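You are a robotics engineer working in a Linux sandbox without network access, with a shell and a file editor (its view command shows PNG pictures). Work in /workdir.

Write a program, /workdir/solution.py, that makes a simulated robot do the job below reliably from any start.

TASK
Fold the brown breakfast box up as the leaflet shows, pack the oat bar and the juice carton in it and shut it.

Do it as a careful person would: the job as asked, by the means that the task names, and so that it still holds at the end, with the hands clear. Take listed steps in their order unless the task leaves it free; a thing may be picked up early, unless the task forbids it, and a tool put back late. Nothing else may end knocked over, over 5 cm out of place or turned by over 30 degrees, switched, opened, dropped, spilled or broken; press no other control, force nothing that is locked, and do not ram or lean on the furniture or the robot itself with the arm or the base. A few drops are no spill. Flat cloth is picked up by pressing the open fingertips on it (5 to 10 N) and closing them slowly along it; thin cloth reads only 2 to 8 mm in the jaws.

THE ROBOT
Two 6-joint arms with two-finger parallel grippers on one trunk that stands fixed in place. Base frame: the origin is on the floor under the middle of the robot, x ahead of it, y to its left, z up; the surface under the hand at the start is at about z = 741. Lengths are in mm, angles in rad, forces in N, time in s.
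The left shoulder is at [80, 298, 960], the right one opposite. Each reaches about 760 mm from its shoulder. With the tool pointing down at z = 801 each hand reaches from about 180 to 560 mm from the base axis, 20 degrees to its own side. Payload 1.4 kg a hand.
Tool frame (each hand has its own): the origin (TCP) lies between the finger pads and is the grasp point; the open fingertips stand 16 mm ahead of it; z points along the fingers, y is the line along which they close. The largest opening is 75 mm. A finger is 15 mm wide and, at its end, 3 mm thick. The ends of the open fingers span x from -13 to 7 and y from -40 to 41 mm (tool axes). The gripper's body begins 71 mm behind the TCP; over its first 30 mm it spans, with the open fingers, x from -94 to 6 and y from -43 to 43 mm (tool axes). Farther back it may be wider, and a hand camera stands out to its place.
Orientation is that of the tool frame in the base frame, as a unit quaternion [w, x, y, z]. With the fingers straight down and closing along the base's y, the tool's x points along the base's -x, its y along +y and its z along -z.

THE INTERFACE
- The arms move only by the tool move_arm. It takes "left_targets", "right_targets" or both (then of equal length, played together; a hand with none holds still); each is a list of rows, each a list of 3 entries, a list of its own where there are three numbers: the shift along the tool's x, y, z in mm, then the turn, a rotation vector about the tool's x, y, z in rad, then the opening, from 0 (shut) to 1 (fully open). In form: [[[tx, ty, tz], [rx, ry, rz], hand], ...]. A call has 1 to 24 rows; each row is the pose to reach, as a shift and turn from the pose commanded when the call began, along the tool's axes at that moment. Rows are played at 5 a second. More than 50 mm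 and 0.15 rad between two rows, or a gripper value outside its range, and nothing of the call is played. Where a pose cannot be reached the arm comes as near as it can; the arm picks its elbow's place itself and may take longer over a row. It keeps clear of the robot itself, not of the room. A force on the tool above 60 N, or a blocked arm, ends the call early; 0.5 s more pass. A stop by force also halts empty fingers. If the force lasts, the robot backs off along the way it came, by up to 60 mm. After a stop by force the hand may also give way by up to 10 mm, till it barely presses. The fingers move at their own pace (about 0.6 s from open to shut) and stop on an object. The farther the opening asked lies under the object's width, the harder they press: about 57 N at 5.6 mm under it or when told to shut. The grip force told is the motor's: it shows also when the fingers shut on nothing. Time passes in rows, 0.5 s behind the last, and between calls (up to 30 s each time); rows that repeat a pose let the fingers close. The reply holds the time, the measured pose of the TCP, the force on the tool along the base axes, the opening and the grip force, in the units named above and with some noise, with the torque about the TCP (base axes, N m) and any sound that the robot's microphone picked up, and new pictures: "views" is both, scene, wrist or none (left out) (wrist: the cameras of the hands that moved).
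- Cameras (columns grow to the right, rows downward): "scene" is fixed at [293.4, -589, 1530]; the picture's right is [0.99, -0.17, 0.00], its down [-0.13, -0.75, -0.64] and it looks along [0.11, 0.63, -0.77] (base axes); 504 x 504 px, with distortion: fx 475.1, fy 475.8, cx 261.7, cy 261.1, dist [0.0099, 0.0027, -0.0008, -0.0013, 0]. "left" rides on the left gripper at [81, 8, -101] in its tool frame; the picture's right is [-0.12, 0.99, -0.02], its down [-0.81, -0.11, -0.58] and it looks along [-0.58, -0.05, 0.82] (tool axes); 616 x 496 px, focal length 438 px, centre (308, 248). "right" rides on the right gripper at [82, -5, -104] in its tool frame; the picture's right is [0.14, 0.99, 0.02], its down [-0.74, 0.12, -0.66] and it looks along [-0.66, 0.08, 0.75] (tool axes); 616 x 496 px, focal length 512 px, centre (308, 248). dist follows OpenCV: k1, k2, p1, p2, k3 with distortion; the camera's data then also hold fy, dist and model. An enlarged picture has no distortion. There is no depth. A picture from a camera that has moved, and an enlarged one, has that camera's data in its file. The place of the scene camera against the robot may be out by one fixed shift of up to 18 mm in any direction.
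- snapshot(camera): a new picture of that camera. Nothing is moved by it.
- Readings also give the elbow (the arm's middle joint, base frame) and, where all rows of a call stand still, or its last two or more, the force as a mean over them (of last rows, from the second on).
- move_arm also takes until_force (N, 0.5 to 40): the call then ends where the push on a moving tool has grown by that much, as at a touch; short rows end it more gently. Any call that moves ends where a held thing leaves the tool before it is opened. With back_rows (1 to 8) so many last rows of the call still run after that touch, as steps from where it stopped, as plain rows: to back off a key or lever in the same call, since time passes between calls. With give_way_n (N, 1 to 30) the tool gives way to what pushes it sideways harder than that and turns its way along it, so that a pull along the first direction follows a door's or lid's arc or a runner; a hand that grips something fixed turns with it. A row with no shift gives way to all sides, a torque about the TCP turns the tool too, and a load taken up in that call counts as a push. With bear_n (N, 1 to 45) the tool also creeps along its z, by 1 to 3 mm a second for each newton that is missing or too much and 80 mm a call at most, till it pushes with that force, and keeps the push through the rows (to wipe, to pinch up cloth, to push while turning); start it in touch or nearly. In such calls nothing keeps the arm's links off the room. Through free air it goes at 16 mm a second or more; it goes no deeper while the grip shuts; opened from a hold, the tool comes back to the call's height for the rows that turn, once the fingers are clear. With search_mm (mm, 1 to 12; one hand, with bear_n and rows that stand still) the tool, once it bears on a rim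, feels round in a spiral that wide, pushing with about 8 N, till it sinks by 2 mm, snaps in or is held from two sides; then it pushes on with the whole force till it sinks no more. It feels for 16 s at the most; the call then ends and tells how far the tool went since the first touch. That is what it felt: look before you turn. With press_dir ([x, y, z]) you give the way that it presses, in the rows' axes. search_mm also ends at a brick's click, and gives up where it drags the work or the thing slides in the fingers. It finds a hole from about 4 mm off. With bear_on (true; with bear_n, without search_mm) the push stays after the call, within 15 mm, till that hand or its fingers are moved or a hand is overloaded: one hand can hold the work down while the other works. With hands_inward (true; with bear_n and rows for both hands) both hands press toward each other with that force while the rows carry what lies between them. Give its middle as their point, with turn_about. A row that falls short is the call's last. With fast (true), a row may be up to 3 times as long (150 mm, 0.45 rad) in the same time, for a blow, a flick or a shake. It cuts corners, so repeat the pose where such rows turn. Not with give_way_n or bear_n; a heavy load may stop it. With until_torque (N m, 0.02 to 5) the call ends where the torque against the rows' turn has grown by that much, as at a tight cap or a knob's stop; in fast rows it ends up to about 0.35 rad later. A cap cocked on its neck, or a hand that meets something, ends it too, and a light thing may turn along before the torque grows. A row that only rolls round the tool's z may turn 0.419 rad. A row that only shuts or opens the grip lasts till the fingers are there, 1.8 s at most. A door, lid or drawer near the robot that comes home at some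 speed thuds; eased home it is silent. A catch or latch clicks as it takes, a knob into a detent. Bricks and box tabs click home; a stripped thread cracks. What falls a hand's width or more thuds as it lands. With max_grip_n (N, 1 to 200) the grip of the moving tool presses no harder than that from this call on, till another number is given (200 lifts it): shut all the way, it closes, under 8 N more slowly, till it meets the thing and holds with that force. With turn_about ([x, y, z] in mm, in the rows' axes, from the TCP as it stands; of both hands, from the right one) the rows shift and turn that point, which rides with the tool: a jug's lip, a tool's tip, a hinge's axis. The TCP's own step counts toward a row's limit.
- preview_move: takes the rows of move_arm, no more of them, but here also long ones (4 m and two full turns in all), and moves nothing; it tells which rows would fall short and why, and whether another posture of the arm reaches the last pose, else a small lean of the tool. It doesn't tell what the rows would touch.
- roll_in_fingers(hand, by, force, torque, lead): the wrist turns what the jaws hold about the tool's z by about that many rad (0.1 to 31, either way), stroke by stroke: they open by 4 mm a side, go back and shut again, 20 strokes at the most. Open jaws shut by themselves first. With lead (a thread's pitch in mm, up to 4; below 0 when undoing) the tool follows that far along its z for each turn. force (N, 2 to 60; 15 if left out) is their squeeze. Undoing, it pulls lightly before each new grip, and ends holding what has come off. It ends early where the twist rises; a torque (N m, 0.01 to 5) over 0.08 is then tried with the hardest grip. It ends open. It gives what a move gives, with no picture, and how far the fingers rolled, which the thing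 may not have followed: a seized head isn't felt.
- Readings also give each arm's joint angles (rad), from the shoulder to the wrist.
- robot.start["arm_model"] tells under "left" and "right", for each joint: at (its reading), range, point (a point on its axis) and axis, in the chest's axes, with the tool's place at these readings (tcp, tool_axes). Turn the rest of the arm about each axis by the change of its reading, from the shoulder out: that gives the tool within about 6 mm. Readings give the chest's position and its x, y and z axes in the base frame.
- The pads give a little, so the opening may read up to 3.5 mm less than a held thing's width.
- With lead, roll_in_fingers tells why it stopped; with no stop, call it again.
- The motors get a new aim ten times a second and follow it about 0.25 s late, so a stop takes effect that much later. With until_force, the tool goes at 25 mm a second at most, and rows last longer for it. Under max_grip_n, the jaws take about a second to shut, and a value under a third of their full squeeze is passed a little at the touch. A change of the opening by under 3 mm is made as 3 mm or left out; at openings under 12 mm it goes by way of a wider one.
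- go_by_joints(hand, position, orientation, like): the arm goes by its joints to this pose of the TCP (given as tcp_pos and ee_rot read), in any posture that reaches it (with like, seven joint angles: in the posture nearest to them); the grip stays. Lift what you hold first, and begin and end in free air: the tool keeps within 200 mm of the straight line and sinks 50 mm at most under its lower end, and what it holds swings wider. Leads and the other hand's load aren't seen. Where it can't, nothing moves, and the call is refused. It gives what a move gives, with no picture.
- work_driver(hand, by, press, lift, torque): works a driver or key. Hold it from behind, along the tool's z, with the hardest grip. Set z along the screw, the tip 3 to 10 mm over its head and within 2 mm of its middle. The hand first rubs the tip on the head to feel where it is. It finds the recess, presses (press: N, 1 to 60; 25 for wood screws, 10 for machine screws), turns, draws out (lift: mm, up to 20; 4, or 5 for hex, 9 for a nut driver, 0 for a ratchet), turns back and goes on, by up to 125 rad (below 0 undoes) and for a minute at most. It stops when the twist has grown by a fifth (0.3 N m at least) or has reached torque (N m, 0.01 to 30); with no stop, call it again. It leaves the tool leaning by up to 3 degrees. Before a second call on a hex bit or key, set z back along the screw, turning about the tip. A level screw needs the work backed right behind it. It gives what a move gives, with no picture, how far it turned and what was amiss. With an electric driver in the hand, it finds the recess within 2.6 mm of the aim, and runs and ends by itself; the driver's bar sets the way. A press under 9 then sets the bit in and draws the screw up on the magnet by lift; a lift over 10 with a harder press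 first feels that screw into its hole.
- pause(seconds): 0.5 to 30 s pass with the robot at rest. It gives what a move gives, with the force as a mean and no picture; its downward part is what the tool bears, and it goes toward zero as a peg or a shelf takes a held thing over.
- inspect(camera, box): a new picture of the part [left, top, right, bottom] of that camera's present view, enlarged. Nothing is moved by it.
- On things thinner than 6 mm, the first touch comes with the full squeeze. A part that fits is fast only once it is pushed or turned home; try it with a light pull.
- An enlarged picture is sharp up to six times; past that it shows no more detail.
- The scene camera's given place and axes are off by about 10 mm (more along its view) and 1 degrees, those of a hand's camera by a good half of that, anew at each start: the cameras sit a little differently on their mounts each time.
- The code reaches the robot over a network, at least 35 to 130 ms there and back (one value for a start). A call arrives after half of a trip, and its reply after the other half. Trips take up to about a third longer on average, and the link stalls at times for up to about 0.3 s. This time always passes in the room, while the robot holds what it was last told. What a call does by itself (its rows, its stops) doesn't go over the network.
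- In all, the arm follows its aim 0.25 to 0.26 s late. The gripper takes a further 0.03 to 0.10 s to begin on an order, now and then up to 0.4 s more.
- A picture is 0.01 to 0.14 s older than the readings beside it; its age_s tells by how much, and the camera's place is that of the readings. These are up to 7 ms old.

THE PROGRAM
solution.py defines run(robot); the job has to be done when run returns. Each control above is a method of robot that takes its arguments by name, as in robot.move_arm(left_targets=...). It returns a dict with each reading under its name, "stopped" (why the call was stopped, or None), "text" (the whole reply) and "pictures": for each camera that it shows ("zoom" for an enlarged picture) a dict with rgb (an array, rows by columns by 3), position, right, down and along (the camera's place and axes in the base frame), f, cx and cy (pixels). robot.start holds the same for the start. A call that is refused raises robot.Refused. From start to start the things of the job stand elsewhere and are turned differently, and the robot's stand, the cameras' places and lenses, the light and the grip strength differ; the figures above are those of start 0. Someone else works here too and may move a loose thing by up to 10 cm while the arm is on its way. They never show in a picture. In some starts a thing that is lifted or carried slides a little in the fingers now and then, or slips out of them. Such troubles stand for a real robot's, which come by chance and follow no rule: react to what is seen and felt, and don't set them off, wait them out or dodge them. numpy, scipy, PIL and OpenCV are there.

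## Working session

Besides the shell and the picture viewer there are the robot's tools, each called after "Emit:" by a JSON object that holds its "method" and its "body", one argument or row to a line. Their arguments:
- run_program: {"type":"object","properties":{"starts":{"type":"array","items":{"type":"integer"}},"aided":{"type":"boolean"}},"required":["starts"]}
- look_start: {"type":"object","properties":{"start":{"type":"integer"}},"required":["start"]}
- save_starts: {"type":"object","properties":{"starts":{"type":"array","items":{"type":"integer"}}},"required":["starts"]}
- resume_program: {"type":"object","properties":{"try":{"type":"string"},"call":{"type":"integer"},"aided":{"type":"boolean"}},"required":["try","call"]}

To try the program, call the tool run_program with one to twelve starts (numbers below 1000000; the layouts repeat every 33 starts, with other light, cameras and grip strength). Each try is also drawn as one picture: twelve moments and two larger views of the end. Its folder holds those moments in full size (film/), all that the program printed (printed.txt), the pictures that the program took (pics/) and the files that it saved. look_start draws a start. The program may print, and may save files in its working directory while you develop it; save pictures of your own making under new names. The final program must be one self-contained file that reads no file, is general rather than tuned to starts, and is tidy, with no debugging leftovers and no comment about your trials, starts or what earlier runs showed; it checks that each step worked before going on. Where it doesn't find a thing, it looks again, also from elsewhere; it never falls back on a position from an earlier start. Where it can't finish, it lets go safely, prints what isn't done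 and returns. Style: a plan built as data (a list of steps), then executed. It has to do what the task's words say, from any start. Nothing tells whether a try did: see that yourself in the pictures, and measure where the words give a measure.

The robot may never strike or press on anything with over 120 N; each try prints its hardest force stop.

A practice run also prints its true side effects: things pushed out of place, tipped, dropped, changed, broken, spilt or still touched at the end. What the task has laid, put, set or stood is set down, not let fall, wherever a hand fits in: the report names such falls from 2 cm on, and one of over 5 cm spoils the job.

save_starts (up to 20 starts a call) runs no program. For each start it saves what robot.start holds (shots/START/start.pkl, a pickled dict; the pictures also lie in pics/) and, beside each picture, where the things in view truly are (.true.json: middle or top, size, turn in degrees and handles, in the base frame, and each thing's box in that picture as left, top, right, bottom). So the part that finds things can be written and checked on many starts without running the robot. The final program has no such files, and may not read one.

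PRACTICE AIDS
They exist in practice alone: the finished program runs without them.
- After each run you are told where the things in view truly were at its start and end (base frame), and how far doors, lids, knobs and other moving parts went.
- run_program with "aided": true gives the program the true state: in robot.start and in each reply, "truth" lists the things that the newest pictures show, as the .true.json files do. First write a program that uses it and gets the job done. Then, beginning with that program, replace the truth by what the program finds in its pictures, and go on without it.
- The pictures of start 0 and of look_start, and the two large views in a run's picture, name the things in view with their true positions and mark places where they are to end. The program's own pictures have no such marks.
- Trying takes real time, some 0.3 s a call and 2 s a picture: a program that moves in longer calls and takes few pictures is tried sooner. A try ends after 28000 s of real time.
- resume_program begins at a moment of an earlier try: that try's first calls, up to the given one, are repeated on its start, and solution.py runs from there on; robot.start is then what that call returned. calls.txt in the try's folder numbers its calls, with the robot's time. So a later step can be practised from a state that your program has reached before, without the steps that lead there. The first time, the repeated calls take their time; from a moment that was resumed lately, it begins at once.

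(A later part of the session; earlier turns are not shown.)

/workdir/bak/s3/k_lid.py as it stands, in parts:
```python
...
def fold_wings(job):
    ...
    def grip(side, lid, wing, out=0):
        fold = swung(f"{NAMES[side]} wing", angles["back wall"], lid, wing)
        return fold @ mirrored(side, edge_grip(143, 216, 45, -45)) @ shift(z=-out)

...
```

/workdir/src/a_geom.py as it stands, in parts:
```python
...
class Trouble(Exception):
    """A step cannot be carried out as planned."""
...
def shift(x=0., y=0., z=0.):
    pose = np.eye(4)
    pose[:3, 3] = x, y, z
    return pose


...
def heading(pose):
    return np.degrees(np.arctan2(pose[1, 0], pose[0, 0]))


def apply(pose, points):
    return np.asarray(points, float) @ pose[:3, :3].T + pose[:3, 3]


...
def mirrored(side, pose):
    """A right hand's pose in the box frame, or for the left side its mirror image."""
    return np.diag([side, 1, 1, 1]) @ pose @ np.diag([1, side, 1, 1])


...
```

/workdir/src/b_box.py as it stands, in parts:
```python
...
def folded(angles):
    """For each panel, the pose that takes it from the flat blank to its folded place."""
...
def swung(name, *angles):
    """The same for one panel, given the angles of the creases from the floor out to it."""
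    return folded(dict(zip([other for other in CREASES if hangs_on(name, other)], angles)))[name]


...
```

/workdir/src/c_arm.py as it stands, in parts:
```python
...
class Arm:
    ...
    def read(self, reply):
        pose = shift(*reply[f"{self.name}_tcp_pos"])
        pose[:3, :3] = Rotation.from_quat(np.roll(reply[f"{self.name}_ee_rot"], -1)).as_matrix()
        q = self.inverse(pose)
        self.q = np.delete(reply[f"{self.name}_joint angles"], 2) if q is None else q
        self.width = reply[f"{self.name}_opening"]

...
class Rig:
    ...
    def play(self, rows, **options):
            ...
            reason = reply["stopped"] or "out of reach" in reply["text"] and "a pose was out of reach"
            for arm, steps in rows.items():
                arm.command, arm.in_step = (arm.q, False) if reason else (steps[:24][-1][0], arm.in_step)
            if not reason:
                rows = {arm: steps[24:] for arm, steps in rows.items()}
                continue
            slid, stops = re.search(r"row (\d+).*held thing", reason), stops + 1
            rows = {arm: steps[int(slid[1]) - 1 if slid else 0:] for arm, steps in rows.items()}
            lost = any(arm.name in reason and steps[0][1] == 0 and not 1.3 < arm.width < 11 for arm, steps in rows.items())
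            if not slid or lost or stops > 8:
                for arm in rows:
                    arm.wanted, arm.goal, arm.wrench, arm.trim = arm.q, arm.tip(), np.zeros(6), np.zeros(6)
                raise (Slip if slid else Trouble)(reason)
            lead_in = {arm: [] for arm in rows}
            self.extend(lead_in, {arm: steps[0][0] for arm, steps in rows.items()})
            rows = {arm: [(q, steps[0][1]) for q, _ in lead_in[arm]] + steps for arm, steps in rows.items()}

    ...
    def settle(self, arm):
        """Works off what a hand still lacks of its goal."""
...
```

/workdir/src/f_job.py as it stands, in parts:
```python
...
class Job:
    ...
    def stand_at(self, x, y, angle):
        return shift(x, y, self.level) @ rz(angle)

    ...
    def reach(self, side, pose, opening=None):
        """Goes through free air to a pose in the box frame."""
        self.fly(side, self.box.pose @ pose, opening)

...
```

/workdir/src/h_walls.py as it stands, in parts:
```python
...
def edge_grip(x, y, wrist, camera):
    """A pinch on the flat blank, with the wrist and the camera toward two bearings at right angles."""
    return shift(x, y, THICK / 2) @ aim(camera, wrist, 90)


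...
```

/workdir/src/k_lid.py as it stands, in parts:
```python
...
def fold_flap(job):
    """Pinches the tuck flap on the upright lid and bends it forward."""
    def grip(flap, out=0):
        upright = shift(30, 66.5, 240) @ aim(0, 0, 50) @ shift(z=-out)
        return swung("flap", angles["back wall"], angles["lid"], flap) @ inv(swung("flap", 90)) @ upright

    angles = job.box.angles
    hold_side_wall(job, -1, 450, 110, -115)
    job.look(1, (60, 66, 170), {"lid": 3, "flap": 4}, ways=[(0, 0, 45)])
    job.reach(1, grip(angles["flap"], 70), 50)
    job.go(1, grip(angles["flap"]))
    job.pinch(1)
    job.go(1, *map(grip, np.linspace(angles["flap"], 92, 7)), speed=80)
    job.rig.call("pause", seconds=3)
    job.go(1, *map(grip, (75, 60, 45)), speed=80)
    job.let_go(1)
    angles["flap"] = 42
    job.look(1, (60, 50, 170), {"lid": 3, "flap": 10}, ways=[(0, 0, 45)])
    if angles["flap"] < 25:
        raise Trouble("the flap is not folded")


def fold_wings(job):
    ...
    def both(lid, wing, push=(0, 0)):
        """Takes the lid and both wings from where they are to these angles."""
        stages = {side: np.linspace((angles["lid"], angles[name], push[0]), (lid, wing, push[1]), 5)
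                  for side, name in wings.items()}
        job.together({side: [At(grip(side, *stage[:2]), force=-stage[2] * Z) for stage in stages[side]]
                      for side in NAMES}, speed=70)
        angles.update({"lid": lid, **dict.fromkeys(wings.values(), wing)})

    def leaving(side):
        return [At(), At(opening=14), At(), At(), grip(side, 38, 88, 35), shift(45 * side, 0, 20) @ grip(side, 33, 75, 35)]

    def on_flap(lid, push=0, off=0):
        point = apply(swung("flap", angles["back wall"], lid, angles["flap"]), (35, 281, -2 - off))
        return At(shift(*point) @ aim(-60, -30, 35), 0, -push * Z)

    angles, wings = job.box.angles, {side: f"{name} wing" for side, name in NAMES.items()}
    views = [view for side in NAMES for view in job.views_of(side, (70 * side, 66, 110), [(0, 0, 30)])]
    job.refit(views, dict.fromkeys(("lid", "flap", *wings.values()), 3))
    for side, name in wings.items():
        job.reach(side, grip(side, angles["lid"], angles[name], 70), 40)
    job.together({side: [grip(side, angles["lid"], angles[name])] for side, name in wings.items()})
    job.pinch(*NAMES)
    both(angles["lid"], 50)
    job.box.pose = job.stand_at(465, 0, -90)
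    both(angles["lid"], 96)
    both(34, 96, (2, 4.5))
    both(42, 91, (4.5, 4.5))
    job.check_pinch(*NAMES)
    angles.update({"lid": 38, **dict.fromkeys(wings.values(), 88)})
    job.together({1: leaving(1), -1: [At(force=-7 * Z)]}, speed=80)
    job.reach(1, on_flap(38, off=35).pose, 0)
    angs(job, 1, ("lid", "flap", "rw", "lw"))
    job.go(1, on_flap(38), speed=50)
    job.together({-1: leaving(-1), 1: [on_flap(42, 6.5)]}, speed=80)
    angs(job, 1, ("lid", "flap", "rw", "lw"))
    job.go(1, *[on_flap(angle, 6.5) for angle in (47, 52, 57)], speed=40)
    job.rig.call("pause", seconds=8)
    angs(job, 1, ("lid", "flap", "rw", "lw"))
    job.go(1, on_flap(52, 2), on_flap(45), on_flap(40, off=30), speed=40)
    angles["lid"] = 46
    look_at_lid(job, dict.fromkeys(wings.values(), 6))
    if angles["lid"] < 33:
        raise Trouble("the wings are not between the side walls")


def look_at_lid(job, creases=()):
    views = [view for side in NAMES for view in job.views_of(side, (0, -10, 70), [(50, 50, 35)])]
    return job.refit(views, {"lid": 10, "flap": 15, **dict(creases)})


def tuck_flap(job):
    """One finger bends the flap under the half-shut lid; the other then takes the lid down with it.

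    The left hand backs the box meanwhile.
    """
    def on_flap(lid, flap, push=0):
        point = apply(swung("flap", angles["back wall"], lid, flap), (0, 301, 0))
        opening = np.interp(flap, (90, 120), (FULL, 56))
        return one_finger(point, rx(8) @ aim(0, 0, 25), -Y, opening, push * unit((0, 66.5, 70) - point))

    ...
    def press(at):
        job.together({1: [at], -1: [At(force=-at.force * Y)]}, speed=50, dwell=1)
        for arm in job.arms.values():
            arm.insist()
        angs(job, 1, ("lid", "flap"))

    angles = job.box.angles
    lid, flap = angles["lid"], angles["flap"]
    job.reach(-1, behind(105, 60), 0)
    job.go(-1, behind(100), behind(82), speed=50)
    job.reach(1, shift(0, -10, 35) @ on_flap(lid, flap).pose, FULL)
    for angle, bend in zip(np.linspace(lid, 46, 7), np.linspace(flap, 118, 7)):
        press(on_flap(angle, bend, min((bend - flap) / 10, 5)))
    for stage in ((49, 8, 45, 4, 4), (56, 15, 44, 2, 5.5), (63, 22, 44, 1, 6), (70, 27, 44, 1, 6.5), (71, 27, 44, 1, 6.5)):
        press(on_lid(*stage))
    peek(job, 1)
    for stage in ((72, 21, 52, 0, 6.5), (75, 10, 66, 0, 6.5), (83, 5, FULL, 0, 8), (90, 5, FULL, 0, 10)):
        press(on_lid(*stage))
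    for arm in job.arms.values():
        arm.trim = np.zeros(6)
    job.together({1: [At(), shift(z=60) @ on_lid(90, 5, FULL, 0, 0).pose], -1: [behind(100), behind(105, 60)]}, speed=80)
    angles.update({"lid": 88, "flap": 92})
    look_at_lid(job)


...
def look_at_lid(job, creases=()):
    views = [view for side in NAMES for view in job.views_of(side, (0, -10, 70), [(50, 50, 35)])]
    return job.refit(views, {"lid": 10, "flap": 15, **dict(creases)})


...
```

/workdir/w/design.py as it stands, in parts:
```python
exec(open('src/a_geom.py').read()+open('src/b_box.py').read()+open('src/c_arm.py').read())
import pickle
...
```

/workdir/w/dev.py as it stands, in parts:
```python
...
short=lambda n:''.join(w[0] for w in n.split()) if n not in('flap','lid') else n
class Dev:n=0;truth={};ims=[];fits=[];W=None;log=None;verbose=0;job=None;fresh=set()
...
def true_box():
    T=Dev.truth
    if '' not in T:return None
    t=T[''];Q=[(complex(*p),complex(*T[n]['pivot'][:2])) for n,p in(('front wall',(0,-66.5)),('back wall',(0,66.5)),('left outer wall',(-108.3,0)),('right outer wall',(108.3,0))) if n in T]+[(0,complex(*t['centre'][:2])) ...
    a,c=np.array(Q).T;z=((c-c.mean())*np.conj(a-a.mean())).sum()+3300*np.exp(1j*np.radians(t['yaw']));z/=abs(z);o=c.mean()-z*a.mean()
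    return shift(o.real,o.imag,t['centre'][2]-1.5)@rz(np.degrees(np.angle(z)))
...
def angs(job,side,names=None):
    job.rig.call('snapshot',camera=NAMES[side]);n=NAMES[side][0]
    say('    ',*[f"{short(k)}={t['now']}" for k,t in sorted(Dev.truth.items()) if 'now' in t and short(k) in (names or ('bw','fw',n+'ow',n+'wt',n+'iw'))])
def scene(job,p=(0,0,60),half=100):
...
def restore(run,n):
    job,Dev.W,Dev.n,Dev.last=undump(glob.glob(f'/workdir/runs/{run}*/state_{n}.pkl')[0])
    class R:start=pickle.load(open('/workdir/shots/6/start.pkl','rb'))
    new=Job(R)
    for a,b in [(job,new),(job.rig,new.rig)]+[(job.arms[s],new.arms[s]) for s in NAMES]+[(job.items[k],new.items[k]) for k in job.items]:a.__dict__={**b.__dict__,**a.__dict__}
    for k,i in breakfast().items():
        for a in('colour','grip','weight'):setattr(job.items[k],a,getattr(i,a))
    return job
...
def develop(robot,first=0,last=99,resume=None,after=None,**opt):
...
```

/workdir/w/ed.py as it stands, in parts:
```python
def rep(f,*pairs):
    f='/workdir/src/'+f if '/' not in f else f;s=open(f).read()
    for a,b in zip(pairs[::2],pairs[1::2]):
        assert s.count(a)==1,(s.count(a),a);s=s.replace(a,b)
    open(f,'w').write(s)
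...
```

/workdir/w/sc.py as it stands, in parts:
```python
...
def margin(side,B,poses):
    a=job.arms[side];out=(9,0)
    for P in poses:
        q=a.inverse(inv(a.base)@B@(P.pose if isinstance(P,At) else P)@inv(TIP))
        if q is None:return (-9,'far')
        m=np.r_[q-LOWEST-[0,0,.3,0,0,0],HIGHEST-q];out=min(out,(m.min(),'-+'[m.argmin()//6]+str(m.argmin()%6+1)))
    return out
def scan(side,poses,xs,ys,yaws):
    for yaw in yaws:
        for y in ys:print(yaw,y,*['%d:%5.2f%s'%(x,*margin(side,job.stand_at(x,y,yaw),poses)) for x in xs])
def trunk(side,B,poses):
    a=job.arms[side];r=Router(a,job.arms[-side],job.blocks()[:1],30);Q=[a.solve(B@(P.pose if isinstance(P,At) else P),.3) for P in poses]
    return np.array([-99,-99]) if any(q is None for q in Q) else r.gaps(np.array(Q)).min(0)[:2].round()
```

```bash
cd /workdir && cat src/g_prepare.py; cat w/ed.py w/lg w/tl w/ov w/sc.py w/hd.py; cat solution.py
```

```text
# ------------------------------------------------------------------------------ getting ready

# For the right hand: where its camera stands and which way it looks.
SURVEY = [(350, -220, -85), (250, -350, -10), (230, -150, 15), (300, -300, 80)]
# For the right hand: the offset of the point looked at, swing, way of the lean, lean, distance.
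TOUR = [(90, 0, 90, 35, 40, 290), (90, 0, 60, 70, 20, 340), (90, 0, 90, 0, 50, 290), (0, 0, 80, 0, 30, 320),
        (0, -110, 60, -70, 50, 280), (60, 0, 90, -70, 50, 280), (0, -60, 0, -30, 10, 330), (60, 0, -90, -70, 20, 300),
        (60, 0, -90, 0, 0, 320), (90, 0, -90, 0, 40, 290), (0, -110, -90, 35, 50, 280), (0, -110, -30, 70, 50, 330),
        (0, 40, -90, 70, 55, 280)]

# For the right hand: where a thing may wait, the best place first.
ASIDE = [(585, -335), (500, -370), (400, -370), (520, -440), (400, -480)]


def survey(job, side):
    views = []
    for x, y, way in SURVEY:
        job.fly(side, shift(x + 80 * cos(way), side * (y + 80 * sin(way)), 975) @ aim(180 + side * way, 180, 3), FULL)
        views.append(job.view(side))
    job.rest(side)
    return views


def learn_the_place(job):
    """Finds the flat blank and the two things, and calibrates both arms on the blank."""
    for side in sorted(NAMES, key=lambda side: side * job.arms[side].goal[1, 3]):
        job.rest(side)
    views = {side: survey(job, side) for side in NAMES}
    for side, camera in job.cameras.items():
        camera.learn_white(views[side])
    rough, _ = find_flat(views[1] + views[-1], shift(380, 0, 740), 280, range(-180, 180, 4))
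    calibration = Calibration(list(job.cameras.values()), rough)
    middle = apply(rough, (0, 40, 0))
    for side, camera in job.cameras.items():
        for dx, dy, *way in TOUR:
            point = np.clip(middle[0], 370, 410) + dx, side * (np.clip(side * middle[1] - 60, -150, 30) + dy), 740
            if job.face(side, np.array(point), *way):
                views[side].append(job.view(side))
                calibration.add(views[side][-1])
        job.rest(side)
        camera.arm.learn_lag(views[side])
    if min(map(calibration.agreeing, job.cameras.values())) < 7:
        raise Trouble("the views of the blank do not agree")
    job.box, job.level = Box(calibration.place), calibration.place[2, 3]
    job.far = max(farthest(job.box.pose) + 8, 630)
    for arm in job.arms.values():
        arm.goal = arm.base @ arm.tool(arm.true_joints(arm.wanted)) @ TIP
    for view in views[1] + views[-1]:
        view.pose = view.camera.pose(view)
    for item in job.items.values():
        guess_item(job, item, views[1] + views[-1])


def farthest(pose):
    return max((panel.outline @ pose[0, :2]).max() for panel in PANELS.values()) + pose[0, 3]


def guess_item(job, item, views):
    """Takes the place that the most views agree on."""
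    spots = [spot for view in views if (spot := item.spot(view, job.level))]
    if spots:
        def backing(spot):
            return sum(merit * max(0, 1 - norm(place - spot[1]) / 70) for merit, place, _ in spots)
        item.pose = shift(*max(spots, key=backing)[1])
    return bool(spots)


def side_of(job, item):
    return 1 if item.pose[1, 3] < job.box.pose[1, 3] else -1


def find_item(job, item):
    """Measures a thing from close by, and looks round for it if it is not there."""
    for _ in range(4):
        error = np.inf
        if item.pose is not None:
            side = side_of(job, item)
            views = [job.view(side) for swing in (55, -55) if job.face(side, item.pose[:3, 3], swing, distance=290)]
            error = item.measure(views, job.level)
        if error < 2.5:
            return
        if np.isinf(error):
            for side in NAMES:
                job.rest(side)
            guess_item(job, item, survey(job, 1) + survey(job, -1))
    raise Trouble(f"the {item.name} is not to be found")


def grip_pose(item, flip, lean, slant=0):
    """The fingertips' pose in a thing's own frame, for a grip across its middle."""
    orientation = rz(flip) @ rx(slant) @ aim(0, 0, lean)
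    height = 6.5 + .1 * lean + item.size[1] / 2 * abs(sin(slant))
    along = orientation[:3, 2]
    return shift(*(0, 0, item.size[2] / 2) + along * (height - item.size[2] / 2) / along[2]) @ orientation


def take(job, item, grip):
    """Grips a thing. Gives up, with the hand above it, if it has been moved meanwhile."""
    side, before = side_of(job, item), item.pose
    arm, opening = job.arms[side], min(item.size[1] + 24, FULL)
    job.fly(side, before @ grip @ shift(z=-45), opening)
    if not item.seen_at(before, job.view(side), 6):
        return False
    job.go(side, grip, frame=before, speed=50)
    job.rig.settle(arm)
    job.go(side, At(opening=0), dwell=7, max_grip_n=item.grip)
    if not holds(job, side, item):
        job.let_go(side, opening, 45)
        return False
    return True


def holds(job, side, item):
    return -8 < job.arms[side].width - item.size[1] < 14


def place_aside(job, side):
    """The best place beside the blank that it does not sweep over on its way to lying square."""
    card = np.vstack([apply(stage, RIM_POINT) for stage in squaring(job, np.linspace(0, 1, 12))])
    places = [job.stand_at(x, y * side, job.bearing(side, (x, y * side))) for x, y in ASIDE]
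    return max(places, key=lambda place: min((abs(apply(inv(place), card)[:, :2]) - (60, 26)).max(1).min(), 15))


def is_aside(job, item):
    place = place_aside(job, side_of(job, item))
    return apart(place, item.pose)[0] < 25 and abs(wrap(heading(item.pose) - heading(place), 180)) < 25


def way_aside(job, item, side):
    """A grip, and the places and height by which it takes a thing aside or, failing that, nearer to hand.

    A thing that can only be gripped askew is not lifted, but slid.
    """
    arm, options = job.arms[side], []
    router = Router(arm, job.arms[-side], job.blocks()[1:2], FULL)
    for flip, lean, slant in itertools.product((0, 180), (-22, -10, 5, 15, 22, 28, 35), (0, 7, -7, 14, -14, 21, -21)):
        grip, handy = grip_pose(item, flip, lean, slant), job.stand_at(440, -300 * side, 180 - flip)
        distance, angle = apart(item.pose, handy)
        goals = [(40, blend(item.pose, handy, 1 / max(1, distance / 110, angle / 60)))]
        goals += [(0, place_aside(job, side) @ rz(-flip))] * (abs(slant) < 10)
        for cost, goal in goals:
            places = [blend(item.pose, goal, share) for share in np.linspace(0, 1, 6)]
            postures = [arm.solve(place @ grip @ shift(z=-back)) for place in places for back in (0, 50)]
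            if all(q is not None and q[2] > .45 for q in postures):
                room = router.gaps(np.array(postures)).min()
                cost += 2 * abs(slant) + abs(lean - 12) / 3 + max(0, 20 - room)
                options += [(cost, grip, places, 12 * (abs(slant) < 10))] * bool(room > 0)
    if not options:
        raise Trouble(f"the {item.name} is out of reach")
    return min(options, key=lambda option: option[0])[1:]


def put_aside(job, name):
    """Moves a thing, just above the table, to where it is out of the way and easy to take."""
    item = job.items[name]
    for _ in range(7):
        find_item(job, item)
        side = side_of(job, item)
        if is_aside(job, item):
            return job.rest(side)
        grip, places, lift = way_aside(job, item, side)
        if take(job, item, grip):
            carried = [At(place @ shift(z=lift) @ grip, force=(0, 0, item.weight * bool(lift))) for place in places]
            job.go(side, carried[0], *carried, frame=BASE, speed=80)
            job.go(side, places[-1] @ grip, frame=BASE, speed=30)
            job.let_go(side, FULL, 50)
            item.pose = places[-1]
    raise Trouble(f"the {name} is still in the way")


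PRESS_POINTS = [(0, -95, 0), (0, 100, 0), (0, 200, 0), (0, 290, 0)] + [
    (side * x, y, 0) for side in NAMES for x, y in ((215, 0), (140, 0), (70, -95), (70, 100), (120, 210))]


def look_at_blank(job):
    views = [job.view(side) for side in NAMES
             if job.face(side, apply(job.box.pose, (0, 40, 0)) - (0, 100 * side, 0), distance=320)]
    rough, _ = find_flat(views, job.box.pose, 140, range(-40, 41, 4))
    job.adopt(Fit(Box(job.stand_at(*rough[:2, 3], heading(rough))), views, (8, 8, .01, .01, .01, 3), idle=.5))


def squaring(job, shares):
    """Poses of the blank on its way to lying square before the robot, clear of the leaflet's stand."""
    stages = [blend(job.box.pose, job.stand_at(min(job.far - 330, 325), 10, -91), share) for share in shares]
    limit = max(job.far, farthest(job.box.pose))
    return [shift(min(0, limit - farthest(stage))) @ stage for stage in stages]


def square_blank(job):
    """Slides and turns the blank under two fingertips till its lid points away from the robot."""
    for _ in range(8):
        look_at_blank(job)
        distance, angle = apart(*squaring(job, (0, 1)))
        if distance < 12 and angle < 3:
            return
        stages = squaring(job, np.linspace(0, min(1.7, 45 / max(angle, 1), 190 / distance), 6))
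        paths = {side: press_path(job, side, stages) for side in NAMES}
        for side, path in paths.items():
            job.fly(side, shift(z=25) @ path[0].pose, 0)
        job.together(paths, frame=BASE, speed=55)
        job.box = Box(stages[3])  # the blank follows the fingers only about half the way
    raise Trouble("the blank does not slide into place")


def press_path(job, side, stages):
    """Waypoints that press a fingertip on the blank, take it through the stages and lift it off."""
    def track(point):
        points = [apply(stage, point) + (0, 0, 5) for stage in stages]
        bearing = job.bearing(side, points[2])
        lean = np.interp(max(norm(place - arm.shoulder) for place in points), (380, 520), (0, 20))
        return [shift(*place) @ aim(bearing + 65 * side, bearing, lean) for place in points]

    def cost(poses):
        postures = [arm.solve(pose, SLACK) for pose in poses]
        cramped = any(q is None for q in postures) or router.gaps(np.array(postures))[:, 0].min() < 30
        return cramped, max(norm(pose[:2, 3] - (400, stage[1, 3] * .6 - 190 * side)) for pose, stage in zip(poses, stages))

    arm = job.arms[side]
    router = Router(arm, job.arms[-side], [], 0)
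    poses = min(map(track, PRESS_POINTS), key=cost)
    points, press = [pose[:3, 3] for pose in poses], -3.5 * Z
    path = [At(poses[0]), At(poses[0], force=press)]
    for pose, before, after in zip(poses, [points[0]] + points, [points[1]] + points[1:]):
        path.append(At(pose, force=press + 1.6 * unit(after - before)))
    return path + [path[-1], At(poses[-1], force=press), At(shift(z=25) @ poses[-1])]
def rep(f,*pairs):
    f='/workdir/src/'+f if '/' not in f else f;s=open(f).read()
    for a,b in zip(pairs[::2],pairs[1::2]):
        assert s.count(a)==1,(s.count(a),a);s=s.replace(a,b)
    open(f,'w').write(s)
def redef(f,text):
    """replace (or append) the top-level defs/classes, or indented methods, given in text"""
    import re
    f='/workdir/src/'+f if '/' not in f else f;s=open(f).read();text=text.strip('\n');ind=re.match(' *',text).group()
    for part in re.split(r'\n\n+(?=%s(?:def|class) )'%ind,text):
        head=re.match(r' *(def|class) \w+',part).group();m=list(re.finditer(r'^%s\b.*\n(?:\n*%s .*\n)*'%(head,ind),s,re.M));assert len(m)<2,head
        if m:s=s[:m[0].start()]+part.rstrip('\n')+'\n'+s[m[0].end():]
        else:s+=('\n' if ind else '\n\n')+part.rstrip('\n')+'\n'
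    open(f,'w').write(s)
#!/bin/bash
n=$(ls /workdir/runs | tail -1 | cut -c1-3)
for f in /workdir/runs/${RUN:-$n}*/log.txt; do echo $f | cut -d/ -f4; grep -v '^\[' $f | sed -n "/${1:-.}/,${2:+/$2/}$([ -z "$2" ] && echo '$')p" | sed -E 's/ +/ /g; s/\[ /[/g; s/ [rl](wt|iw)=(89|9[01])\([89][0-9]\)//g' | cut -c1-170; done
#!/bin/bash
n=$(ls /workdir/runs | tail -1 | cut -c1-3)
for f in /workdir/runs/${RUN:-$n}*/log.txt; do echo -n "$(echo $f | cut -d/ -f4) "; grep '^==' $f | tail -3 | awk '{printf "%s%s ",$2,$3}'; echo; grep -h -B${1:-4} 'RETRY' $f | sed -E 's/ +/ /g; s/\[ /[/g; s/ [rl](wt|iw)=(89|9[01])\([89][0-9]\)//g' | cut -c1-170; done
#!/usr/bin/env python
# w/ov run_start:lo-hi ... (or run_start:-k for the last k) -> w/m.png
import sys,glob,cv2,os
exec(open('/workdir/w/mo.py').read())
ims=[]
for a in sys.argv[1:]:
    r,s=a.split(':');n,_,st=r.partition('_');F=sorted(glob.glob(f'/workdir/runs/{n}_start{st or "*"}/o*.jpg'))
    if s.startswith('-'):F=F[int(s):]
    else:
        R=[(int(p.split('-')[0]),int(p.split('-')[-1])) for p in s.split(',')];F=[f for f in F if any(lo<=int(os.path.basename(f)[1:].split('_')[0])<=hi for lo,hi in R)]
    for f in F:
        im=cv2.imread(f)[...,::-1].copy();cv2.putText(im,'s'+st,(520,34),0,1.2,(255,0,0),3);ims.append(im)
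n=len(ims);montage(ims,2 if n<5 else 3 if n<10 else 4 if n<21 else 5,1100 if n<21 else 1300,'/workdir/w/m.png')
exec(open('/workdir/w/dev.py').read())
job=restore('069_start6',102)
def margin(side,B,poses):
    a=job.arms[side];out=(9,0)
    for P in poses:
        q=a.inverse(inv(a.base)@B@(P.pose if isinstance(P,At) else P)@inv(TIP))
        if q is None:return (-9,'far')
        m=np.r_[q-LOWEST-[0,0,.3,0,0,0],HIGHEST-q];out=min(out,(m.min(),'-+'[m.argmin()//6]+str(m.argmin()%6+1)))
    return out
def scan(side,poses,xs,ys,yaws):
    for yaw in yaws:
        for y in ys:print(yaw,y,*['%d:%5.2f%s'%(x,*margin(side,job.stand_at(x,y,yaw),poses)) for x in xs])
def trunk(side,B,poses):
    a=job.arms[side];r=Router(a,job.arms[-side],job.blocks()[:1],30);Q=[a.solve(B@(P.pose if isinstance(P,At) else P),.3) for P in poses]
    return np.array([-99,-99]) if any(q is None for q in Q) else r.gaps(np.array(Q)).min(0)[:2].round()
exec(open('/workdir/w/mo.py').read());import pickle,glob,time,sys
for f_ in sorted(glob.glob('/workdir/src/[a-z]_*.py')):exec(compile(open(f_).read(),f_,'exec'))
np.set_printoptions(suppress=True,precision=1,linewidth=220)
exec(open('/workdir/w/dev.py').read())
TRIES=1
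_cp=Job.check_pinch
def cp(s,*a):
    _cp(s,*a)
    if Dev.n>460:scene(s,(60,-90,50),80);peek(s,1);peek(s,-1);raise Trouble('x')
Job.check_pinch=cp
def run(robot):develop(robot,first=21,resume=('089_start1',450),joints=1)
```

```bash
cd /workdir && mkdir -p bak/s4 && cp src/*.py bak/s4/ && python - <<'E'
s=open('src/k_lid.py').read()
i=s.index('def look_at_lid');j=s.index('def look_at_lid',i+10)
open('src/k_lid.py','w').write(s[:j].rstrip('\n')+'\n')
E
cat > /tmp/a.py <<'E'
exec(open('/workdir/w/sc.py').read())
job=restore('089_start1',450)
def grip(side,lid,wing,out=0):return swung(f"{NAMES[side]} wing",90,lid,wing)@mirrored(side,edge_grip(146,214,47,-43))@shift(z=-out)
for x in (435,445,455,465):
    B=job.stand_at(x,0,-90)
    P=[grip(1,0,50),grip(1,0,96),grip(1,34,96),grip(1,42,91),grip(1,38,88,35),shift(45,0,20)@grip(1,33,75,35)]
    print(x,[trunk(1,B,[p])[0] for p in P],['%.2f%s'%margin(1,B,[p]) for p in P])
for w in ((190,185,52),(200,195,52),(210,205,52),(200,200,40),(210,215,40),(200,200,30),(220,230,30)):
    def behind(y,out=0):return shift(10,y,50)@aim(*w)@shift(z=-out)
    print(w);scan(-1,[behind(105,60),behind(100),behind(82)],(455,470,485,500,515),(0,),(-98,-90))
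E
python /tmp/a.py; RUN=089_start1 w/lg '21 fold' | head -60
```

```text
435 [np.float64(182.0), np.float64(138.0), np.float64(55.0), np.float64(16.0), np.float64(21.0), np.float64(69.0)] ['1.00+3', '1.07+5', '0.45+3', '-0.10-4', '0.12-4', '0.10+3']
445 [np.float64(192.0), np.float64(147.0), np.float64(59.0), np.float64(20.0), np.float64(22.0), np.float64(71.0)] ['1.04+3', '1.08+5', '0.48-4', '-0.08-4', '0.12-4', '0.13+3']
455 [np.float64(202.0), np.float64(157.0), np.float64(63.0), np.float64(25.0), np.float64(24.0), np.float64(73.0)] ['1.08+3', '1.09+5', '0.48-4', '-0.06-4', '0.13-4', '0.16+3']
465 [np.float64(211.0), np.float64(166.0), np.float64(68.0), np.float64(30.0), np.float64(27.0), np.float64(75.0)] ['1.13+3', '1.10+5', '0.48-4', '-0.04-4', '0.14-4', '0.19+3']
(190, 185, 52)
-98 0 455: 0.31-3 470:-9.00far 485:-9.00far 500:-9.00far 515:-9.00far
-90 0 455: 0.70-3 470: 0.53-3 485: 0.31-3 500:-9.00far 515:-9.00far
(200, 195, 52)
-98 0 455: 0.74-3 470: 0.59-3 485: 0.39-3 500: 0.01-3 515:-9.00far
-90 0 455: 0.81-5 470: 0.80-5 485: 0.68-3 500: 0.51-3 515: 0.28-3
(210, 205, 52)
-98 0 455: 0.85-5 470: 0.84-3 485: 0.70-3 500: 0.55-3 515: 0.34-3
-90 0 455: 0.94-5 470: 0.93-5 485: 0.88-3 500: 0.75-3 515: 0.61-3
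(200, 200, 40)
-98 0 455: 0.56-3 470: 0.37-3 485:-9.00far 500:-9.00far 515:-9.00far
-90 0 455: 0.74-3 470: 0.59-3 485: 0.41-3 500: 0.10-3 515:-9.00far
(210, 215, 40)
-98 0 455: 0.82-3 470: 0.69-3 485: 0.54-3 500: 0.34-3 515:-9.00far
-90 0 455: 0.92-3 470: 0.81-3 485: 0.68-3 500: 0.52-3 515: 0.32-3
(200, 200, 30)
-98 0 455:-9.00far 470:-9.00far 485:-9.00far 500:-9.00far 515:-9.00far
-90 0 455: 0.31-3 470:-9.00far 485:-9.00far 500:-9.00far 515:-9.00far
(220, 230, 30)
-98 0 455: 0.53-3 470: 0.35-3 485:-9.00far 500:-9.00far 515:-9.00far
-90 0 455: 0.61-3 470: 0.45-3 485: 0.21-3 500:-9.00far 515:-9.00far
089_start1
== 450: 21 fold the wings into the box
 # 454 0.77/383 moved [-0.1 -0.5 -0.3] -0.1 ERR [0.2 -1.6 -0.3] -0.4
458 r [146 67 149] e[0.5 -5.5 -2.2] f[-0.1 0.9 0.5] w39.9 | l [-146 67 149] e[-0.3 -4.4 -1.6] f[0.6 1.2 -1. ] w39.5
459 r [146 67 149] e[-0.1 -0.8 -2.4] f[0.3 -0.1 0.8] w2.1 | l [-146 67 149] e[-0. 0.4 -3.2] f[-0. 0.1 0.3] w2.1
460 r [128 30 149] e[0.4 -4.4 -0.8] f[-1.3 2.4 -2.8] w2.1 | l [-128 30 149] e[-0.5 -3.1 -2.2] f[0.5 1.1 -1.3] w2.1
461 r [92 18 149] e[2.6 3.7 1.9] f[-0.2 -2. 1.8] w2.1 | l [-92 18 149] e[-0.2 2. 1.1] f[-0.3 -1.9 2.7] w2.1
462 r [92 -16 110] e[-0. 0.1 5. ] f[-0.5 2.5 -6.2] w2.1 | l [-92 -16 110] e[1.2 0.1 5.2] f[0.4 2.7 -6.4] w2.1
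463 r [96 -21 97] e[-0.2 -0.2 5.5] f[-0.5 2.9 -6.9] w2.1 | l [-96 -21 97] e[1.7 1. 5.9] f[0.3 2. -6.3] w2.1
464 r [161 -47 141] e[4. 2.4 5.1] f[-1. 0.5 -0.8] w14.3 | l [-96 -21 97] e[1.8 0.7 6.3] f[0.5 2.8 -9.4] w2.1
 flap=38.1 lw=91.0 lid=35.4 rw=87.3
468 r [35 -26 180] e[-3.5 2.1 3.7] f[0.3 0.1 -0.6] w0.0
469 l [-161 -47 141] e[-0.4 1.5 7.1] f[2.3 8.6 -5.3] w14.0 | r [35 -33 173] e[2.7 -0.3 -3.8] f[1.3 -1.4 -3.1] w0.0
 flap=47.1 lw=88.1 lid=43.9 rw=88.1
471 r [35 -56 143] e[13. -18. -23.] f[0.3 0.3 -1.5] w0.0
 flap=54.2 lw=88.6 lid=62.4 rw=88.6
474 r [35 -26 206] e[-1.1 0.9 1.5] f[0.3 -0.1 0.3] w0.0
 # 479 0.81/567 moved [5. 19.4 -0.8] -7.8 ERR [-0.9 -2.1 -0.8] -0.2 bw=91 lid=45(44) rw=81(88) lw=97(88)
== 479: 22 tuck the flap in
RETRY 479 the left arm cannot reach [590. 18. 831.] ['tuck_flap:176', 'reach:40', 'fly:36']
TROUBLE 479 could not tuck the flap in ['carry_out:45']
```

```bash
cd /workdir && python - <<'E'
exec(open('w/ed.py').read())
rep('/workdir/w/dev.py',"""if 'now' in t and short(k) in (names or ('bw','fw',n+'ow',n+'wt',n+'iw'))])""","""if 'now' in t and short(k) in (names or ('bw','fw',n+'ow',n+'wt',n+'iw'))],*([] if true_box() is None else ['box at',(D:=inv(job.box.pose)@Dev.W@true_box())[:3,3],round(heading(D),1)]))""")
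rep('k_lid.py',"job.stand_at(465, 0, -90)","job.stand_at(452, 10, -89)",
"    both(42, 91, (4.5, 4.5))","    both(40, 91, (4.5, 5))",
"{1: leaving(1), -1: [At(force=-7 * Z)]}","{1: leaving(1), -1: [At(force=-6 * Z)]}",
"1: [on_flap(42, 6.5)]}","1: [on_flap(42, 4)]}",
"on_flap(angle, 6.5) for angle in (47, 52, 57)","on_flap(angle, 3) for angle in (47, 52, 57)",
"job.go(1, on_flap(52, 2), on_flap(45), on_flap(40, off=30), speed=40)","job.go(1, on_flap(52, 1), on_flap(45), on_flap(40, off=30), speed=40)\n    angs(job, 1, ('lid', 'flap', 'rw', 'lw'))",
"job.reach(-1, behind(105, 60), 0)\n    job.go(-1, behind(100), behind(82), speed=50)","job.reach(-1, behind(96, 60), 0)\n    job.go(-1, behind(96), behind(82), speed=50)",
"[behind(100), behind(105, 60)]","[behind(96), behind(96, 60)]")
E
cat > solution.py <<'E'
exec(open('/workdir/w/dev.py').read())
TRIES=1
def run(robot):develop(robot,first=21,resume=('089_start1',450))
E
```

```text
(no output)
```

Emit:
{"method": "resume_program", "body": {
  "try": "089_start1",
  "call": 450,
  "aided": true
}}

```text
start 1: the program ran to its end; ended at 1168 s after 50 calls; force stops 0; side effects: togo lid is still touched; togo flap is still touched; picture: runs/091_start1/film.png
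truly, at the start (base frame, mm): brown breakfast box middle [406.0, 180.0, 744.0], turned -158.0 degrees; oat bar middle [510.0, 419.0, 751.0], turned -18.0 degrees; brown breakfast box inside top [408.0, 176.0, 746.0], turned -158.0 degrees; juice carton middle [273.0, -47.0, 758.0], turned -89.0 degrees; brown breakfast box right lid wing middle [367.0, -53.0, 744.0], turned to 0.0 degrees (shut 90.0, open 0.0); brown breakfast box right front ear middle [244.0, 222.0, 744.0], turned to -0.0 degrees (shut 90.0, open 0.0); brown breakfast box tuck flap middle [517.0, -95.0, 744.0], turned to -0.0 degrees (shut 90.0, open 0.0); brown breakfast box front wall middle [369.0, 273.0, 744.0], turned to 0.0 degrees (shut 90.0, open 0.0); brown breakfast box lid middle [481.0, -6.0, 744.0], turned to 0.0 degrees (shut 90.0, open 0.0)
truly, at the end (base frame, mm): brown breakfast box middle [450.0, 1.0, 744.0], turned -91.0 degrees; juice carton middle [426.0, -54.0, 761.0], turned -1.0 degrees; brown breakfast box tuck flap middle [418.0, 1.0, 861.0], turned to 138.7 degrees (shut 90.0, open 0.0); brown breakfast box back wall middle [515.0, 0.0, 779.0], turned to 91.1 degrees (shut 90.0, open 0.0); brown breakfast box lid middle [463.0, 1.0, 852.0], turned to 51.9 degrees (shut 90.0, open 0.0); brown breakfast box right lid wing middle [445.0, -97.0, 832.0], turned to 88.3 degrees (shut 90.0, open 0.0); brown breakfast box front wall middle [383.0, 2.0, 779.0], turned to 89.5 degrees (shut 90.0, open 0.0); brown breakfast box left lid wing middle [448.0, 99.0, 832.0], turned to 88.3 degrees (shut 90.0, open 0.0); brown breakfast box right wall top middle [448.0, -104.0, 814.0], turned to 82.7 degrees (shut 90.0, open 0.0); brown breakfast box left wall top middle [451.0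, 106.0, 814.0], turned to 84.3 degrees (shut 90.0, open 0.0); brown breakfast box right inner wall middle [448.0, -101.0, 780.0], turned to 96.6 degrees (shut 90.0, open 0.0); brown breakfast box left inner wall middle [451.0, 102.0, 780.0], turned to 95.1 degrees (shut 90.0, open 0.0); brown breakfast box right front ear middle [411.0, -104.0, 778.0], turned to 89.6 degrees (shut 90.0, open 0.0); brown breakfast box right outer wall middle [448.0, -108.0, 779.0], turned to 89.6 degrees (shut 90.0, open 0.0); brown breakfast box left outer wall middle [451.0, 109.0, 779.0], turned to 89.6 degrees (shut 90.0, open 0.0); leaflet middle [787.0, 312.0, 875.0], turned -80.0 degrees
truly, parts that move: brown breakfast box right lid wing turns from 90 (shut) to 0 (open) degrees: 0 at the start, 0 to 96.6 on the way, 88.3 at the end; brown breakfast box right front ear turns from 90 (shut) to 0 (open) degrees: -0 at the start, -0 to 89.6 on the way, 89.6 at the end; brown breakfast box tuck flap turns from 90 (shut) to 0 (open) degrees: -0 at the start, -0 to 138.7 on the way, 138.7 at the end; brown breakfast box front wall turns from 90 (shut) to 0 (open) degrees: 0 at the start, 0 to 89.5 on the way, 89.5 at the end; brown breakfast box lid turns from 90 (shut) to 0 (open) degrees: 0 at the start, -4.5 to 57.7 on the way, 51.9 at the end; brown breakfast box left wall top turns from 90 (shut) to 0 (open) degrees: 84.2 at the start, 84.2 to 84.3 on the way, 84.3 at the end; brown breakfast box left front ear turns from 90 (shut) to 0 (open) degrees: 89.6 at the start, 89.6 to 89.6 on the way, 89.6 at the end; brown breakfast box left inner wall turns from 90 (shut) to 0 (open) degrees: 95.1 at the start, 95.1 to 95.1 on the way, 95.1 at the end
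Could not tuck the flap in (attempt 1): stopped in row 3 (right hand): the held thing left the tool; the commanded pose is now the measured one.
TROUBLE 500 could not tuck the flap in ['carry_out:45']
```

```bash
cd /workdir && w/lg
```

```text
091_start1
== 450: 21 fold the wings into the box
 # 454 0.77/387 moved [-0.2 -0.6 -0.4] -0.0 ERR [0.1 -1.7 -0.4] -0.3
458 r [146 67 149] e[-0. -3.1 -1.7] f[-0.1 0.5 0. ] w39.9 | l [-146 67 149] e[0.3 -2.8 -1.9] f[-0.1 0.7 0.4] w39.5
459 r [146 67 149] e[-0.1 -0.5 -2.2] f[0.2 0. 0.7] w2.1 | l [-146 67 149] e[0.2 0.2 -1.7] f[-0.1 0.3 0.4] w2.1
460 r [128 30 149] e[0.6 -2.7 -0.3] f[-1.2 2. -2.6] w2.1 | l [-128 30 149] e[-0.4 -3.8 -0.7] f[0.9 1.9 -2.5] w2.1
461 r [92 18 149] e[2.6 4.2 2.5] f[-0.4 -1.8 1.8] w2.1 | l [-92 18 149] e[0.1 3.1 2.5] f[-0.2 -1.8 2.7] w2.1
462 r [92 -16 110] e[0.5 0.4 5.4] f[-0.7 2.9 -6.7] w2.1 | l [-92 -16 110] e[1.8 0.5 6.3] f[0.5 3.5 -7. ] w2.1
463 r [96 -20 100] e[0.4 -0.1 5.2] f[-0.7 3.2 -7. ] w2.1 | l [-96 -20 100] e[2. 1. 6.7] f[0.6 3.4 -7.5] w2.1
464 r [161 -47 141] e[2.2 0.3 1.9] f[-0.8 1.6 -1. ] w14.0 | l [-96 -20 100] e[1.7 0.9 6.7] f[0.6 3.5 -9. ] w2.1
 flap=38.1 lw=91.1 lid=33.7 rw=87.0 box at [2.9 -1.2 0. ] 0.1
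468 r [35 -26 180] e[-3.9 3.5 5.9] f[0.4 -0.1 -0.4] w0.0
469 l [-161 -47 141] e[-0.6 2.3 8.1] f[2.1 7.6 -5. ] w14.0 | r [35 -33 173] e[-2.1 3.6 2.6] f[1.3 -1.3 -2.4] w0.0
 flap=47.7 lw=87.8 lid=40.0 rw=87.8 box at [7. 5.4 0. ] -3.5
471 r [35 -56 144] e[2.2 -4.7 -5.2] f[0.2 0.1 -2. ] w0.0
 flap=50.2 lw=88.4 lid=57.7 rw=88.4 box at [7. 5.4 0. ] -3.5
474 r [35 -26 206] e[-0.8 1.3 1.9] f[0. -0.1 -0. ] w0.0
 flap=48.5 lw=87.8 lid=39.5 rw=87.8 box at [6.6 5.8 0. ] -3.6
 # 480 0.85/580 moved [6. 4.5 -0.6] -3.9 ERR [-0.4 -1.3 -0.6] -0.3 bw=91(91) lid=40(40) flap=49(48) rw=83(88) lw=86(88)
== 480: 22 tuck the flap in
482 l [10 82 50] e[0.1 0.9 -1.6] f[0.1 0. -0.2] w0.0
484 r [0 -17 176] e[1.5 -1.6 0.2] f[-0.1 0. 0.2] w74.9 | l [10 82 50] e[0.4 1.5 -1.7] f[-0.2 -0.3 0. ] w0.0
 flap=49.5 lid=40.9 box at [-0. -1.5 0.6] 1.2
486 r [0 -19 167] e[0.1 -0.2 3.1] f[-0.6 1.5 -2.1] w74.9 | l [10 82 50] e[1. -0.1 -1.5] f[-0.8 -1.5 0.8] w0.0
 flap=56.7 lid=42.6 box at [-0. -1.5 0.6] 1.2
488 r [0 -18 158] e[0.5 -1.7 -0.6] f[-0.6 2.7 -2.7] w74.9 | l [10 82 50] e[0.7 -0.2 -1.6] f[-1. -2.5 1.1] w0.0
 flap=68.9 lid=45.4 box at [-0. -0.7 0.6] 1.4
490 r [0 -16 149] e[0.3 -2.9 -0.7] f[-0.7 4.1 -3.3] w74.9 | l [10 82 50] e[0.3 0.1 0.8] f[-1.2 -3.6 1.2] w0.0
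 flap=78.0 lid=47.9 box at [-1. 1.4 0.6] 1.2
492 r [0 -14 141] e[-0.1 -3.1 0.1] f[-1.4 6.2 -5.6] w72.4 | l [10 82 50] e[0.6 0.7 1.9] f[-1.3 -4.7 1.4] w0.0
 flap=88.6 lid=49.2 box at [-1.2 1.6 0.6] 1.2
494 r [0 -13 135] e[-0.4 -2.2 0.5] f[-1.5 7. -6.1] w64.8 | l [10 82 50] e[0.8 0.9 3. ] f[-1.5 -5.2 1.7] w0.0
 flap=104.4 lid=50.3 box at [-1.2 2.4 0.6] 1.2
496 r [0 -12 129] e[-1. -0.9 -1.8] f[-1.1 6.9 -5.7] w57.4 | l [10 82 50] e[0.8 1. 3.4] f[-1.8 -5.6 1.9] w0.0
 flap=121.8 lid=50.5 box at [-1.2 2.8 0.6] 1.4
498 r [0 -20 123] e[0.1 15.7 -0.9] f[0.2 3. -3.2] w45.1 | l [10 82 50] e[1.3 -1.2 3.6] f[-1.9 -5. 1.6] w0.0
 flap=136.1 lid=42.3 box at [-0.6 1.6 0.6] 1.8
 !! 500 ['stopped in row 3 (right hand): the held thing left the tool']
RETRY 500 stopped in row 3 (right hand): the held thing left the tool; the commanded pose is now the measured one ['tuck_flap:115', 'press:102', 'together:51']
TROUBLE 500 could not tuck the flap in ['carry_out:45']
```

```bash
cd /workdir && grep -h -o "stopped in[^']*" runs/*/log.txt | sed -E 's/[0-9]+/N/g' | sort | uniq -c | sort -rn | head
```

```text
     10 stopped in row N (right hand): the held thing left the tool; the commanded pose is now the measured one
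      5 stopped in row N (right hand): the held thing left the tool; the commanded pose is now the measured one [
      2 stopped in row N (left hand): the held thing left the tool; the commanded pose is now the measured one
      1 stopped in row N (right hand): the held thing left the tool
      1 stopped in row N (left hand): the held thing left the tool; the commanded pose is now the measured one [
```

```bash
cd /workdir && python - <<'E'
exec(open('w/ed.py').read())
rep('c_arm.py',"""            lost = any(arm.name in reason and steps[0][1] == 0 and not 1.3 < arm.width < 11 for arm, steps in rows.items())
""","""            lost = any(f"{arm.name} hand" in reason and steps[0][1] == 0 and not 1.3 < arm.width < 11
                       for arm, steps in rows.items())
""")
rep('k_lid.py',"""    angles = job.box.angles
    lid, flap = angles["lid"], angles["flap"]
""","""    angles = job.box.angles
    if flap_is_in(job):
        return
    if angles["lid"] > 53:
        lift_lid(job)
    lid, flap = angles["lid"], angles["flap"]
""",
"""    angles.update({"lid": 88, "flap": 92})
    look_at_lid(job)
""","""    angles.update({"lid": 86, "flap": 93})
    look_at_lid(job)
    if not flap_is_in(job):
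        raise Trouble("the flap is not in the box")
""",
"""def tuck_flap(job):""",'''def flap_is_in(job):
    _, y, z = apply(folded(job.box.angles)["flap"], (0, 328, 0))
    return y > -76 and z < 66


def lift_lid(job):
    """Raises a lid whose flap has come down before the front wall, with a fingertip under its corner."""
    def under(lid, out=0):
        point = apply(swung("lid", angles["back wall"], lid), (80, 263, 22))
        return shift(*point) @ aim(180, 0, 75) @ shift(z=-out)

    angles = job.box.angles
    job.reach(1, under(angles["lid"], 60), 0)
    job.go(1, under(angles["lid"], 22), speed=50)
    job.rig.settle(job.arms[1])
    job.go(1, *map(under, np.linspace(angles["lid"], 30, 6)), under(32, 60), speed=40)
    angles["lid"] = 42
    look_at_lid(job)
    if angles["lid"] > 56:
        raise Trouble("the lid does not come up again")


def tuck_flap(job):''')
E
ls runs/081_start6/state* runs/082_start6/state*
cat > solution.py <<'E'
exec(open('/workdir/w/dev.py').read())
TRIES=1
def run(robot):develop(robot,first=22,resume=('091_start1',480))
E
```

```text
runs/081_start6/state_399.pkl
runs/081_start6/state_423.pkl
runs/081_start6/state_434.pkl
runs/081_start6/state_last.pkl
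runs/082_start6/state_399.pkl
runs/082_start6/state_433.pkl
runs/082_start6/state_444.pkl
runs/082_start6/state_last.pkl
```

Emit:
{"method": "resume_program", "body": {
  "try": "091_start1",
  "call": 480,
  "aided": true
}}

```text
start 1: the program ran to its end; ended at 1178 s after 41 calls; force stops 0; side effects: none; picture: runs/092_start1/film.png
truly, at the start (base frame, mm): brown breakfast box middle [406.0, 180.0, 744.0], turned -158.0 degrees; oat bar middle [510.0, 419.0, 751.0], turned -18.0 degrees; brown breakfast box inside top [408.0, 176.0, 746.0], turned -158.0 degrees; juice carton middle [273.0, -47.0, 758.0], turned -89.0 degrees; brown breakfast box right lid wing middle [367.0, -53.0, 744.0], turned to 0.0 degrees (shut 90.0, open 0.0); brown breakfast box right front ear middle [244.0, 222.0, 744.0], turned to -0.0 degrees (shut 90.0, open 0.0); brown breakfast box tuck flap middle [517.0, -95.0, 744.0], turned to -0.0 degrees (shut 90.0, open 0.0); brown breakfast box front wall middle [369.0, 273.0, 744.0], turned to 0.0 degrees (shut 90.0, open 0.0); brown breakfast box lid middle [481.0, -6.0, 744.0], turned to 0.0 degrees (shut 90.0, open 0.0)
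truly, at the end (base frame, mm): brown breakfast box left wall top middle [434.0, 112.0, 814.0], turned to 84.3 degrees (shut 90.0, open 0.0); brown breakfast box right wall top middle [431.0, -98.0, 814.0], turned to 82.7 degrees (shut 90.0, open 0.0); brown breakfast box left lid wing middle [434.0, 104.0, 785.0], turned to 89.1 degrees (shut 90.0, open 0.0); brown breakfast box right lid wing middle [432.0, -90.0, 785.0], turned to 89.2 degrees (shut 90.0, open 0.0); brown breakfast box left outer wall middle [434.0, 116.0, 779.0], turned to 89.6 degrees (shut 90.0, open 0.0); brown breakfast box left inner wall middle [434.0, 108.0, 780.0], turned to 95.1 degrees (shut 90.0, open 0.0); brown breakfast box right outer wall middle [431.0, -102.0, 779.0], turned to 89.6 degrees (shut 90.0, open 0.0); brown breakfast box right inner wall middle [431.0, -94.0, 780.0], turned to 96.6 degrees (shut 90.0, open 0.0); brown breakfast box lid middle [433.0, 7.0, 811.0], turned to 91.0 degrees (shut 90.0, open 0.0); brown breakfast box tuck flap middle [369.0, 8.0, 778.0], turned to 88.7 degrees (shut 90.0, open 0.0); brown breakfast box front wall middle [366.0, 8.0, 779.0], turned to 89.3 degrees (shut 90.0, open 0.0); brown breakfast box back wall middle [498.0, 6.0, 779.0], turned to 91.1 degrees (shut 90.0, open 0.0); leaflet middle [787.0, 312.0, 875.0], turned -80.0 degrees
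truly, parts that move: brown breakfast box right lid wing turns from 90 (shut) to 0 (open) degrees: 0 at the start, 0 to 96.6 on the way, 89.2 at the end; brown breakfast box right front ear turns from 90 (shut) to 0 (open) degrees: -0 at the start, -0 to 89.6 on the way, 89.6 at the end; brown breakfast box tuck flap turns from 90 (shut) to 0 (open) degrees: -0 at the start, -0 to 140.2 on the way, 88.7 at the end; brown breakfast box front wall turns from 90 (shut) to 0 (open) degrees: 0 at the start, 0 to 89.6 on the way, 89.3 at the end; brown breakfast box lid turns from 90 (shut) to 0 (open) degrees: 0 at the start, -4.5 to 91 on the way, 91 at the end; brown breakfast box left wall top turns from 90 (shut) to 0 (open) degrees: 84.2 at the start, 84.2 to 84.3 on the way, 84.3 at the end; brown breakfast box left front ear turns from 90 (shut) to 0 (open) degrees: 89.6 at the start, 89.6 to 89.6 on the way, 89.6 at the end; brown breakfast box left inner wall turns from 90 (shut) to 0 (open) degrees: 95.1 at the start, 95.1 to 95.1 on the way, 95.1 at the end
Could not tuck the flap in (attempt 1): the flap is not in the box.
TROUBLE 521 could not tuck the flap in ['carry_out:45']
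```

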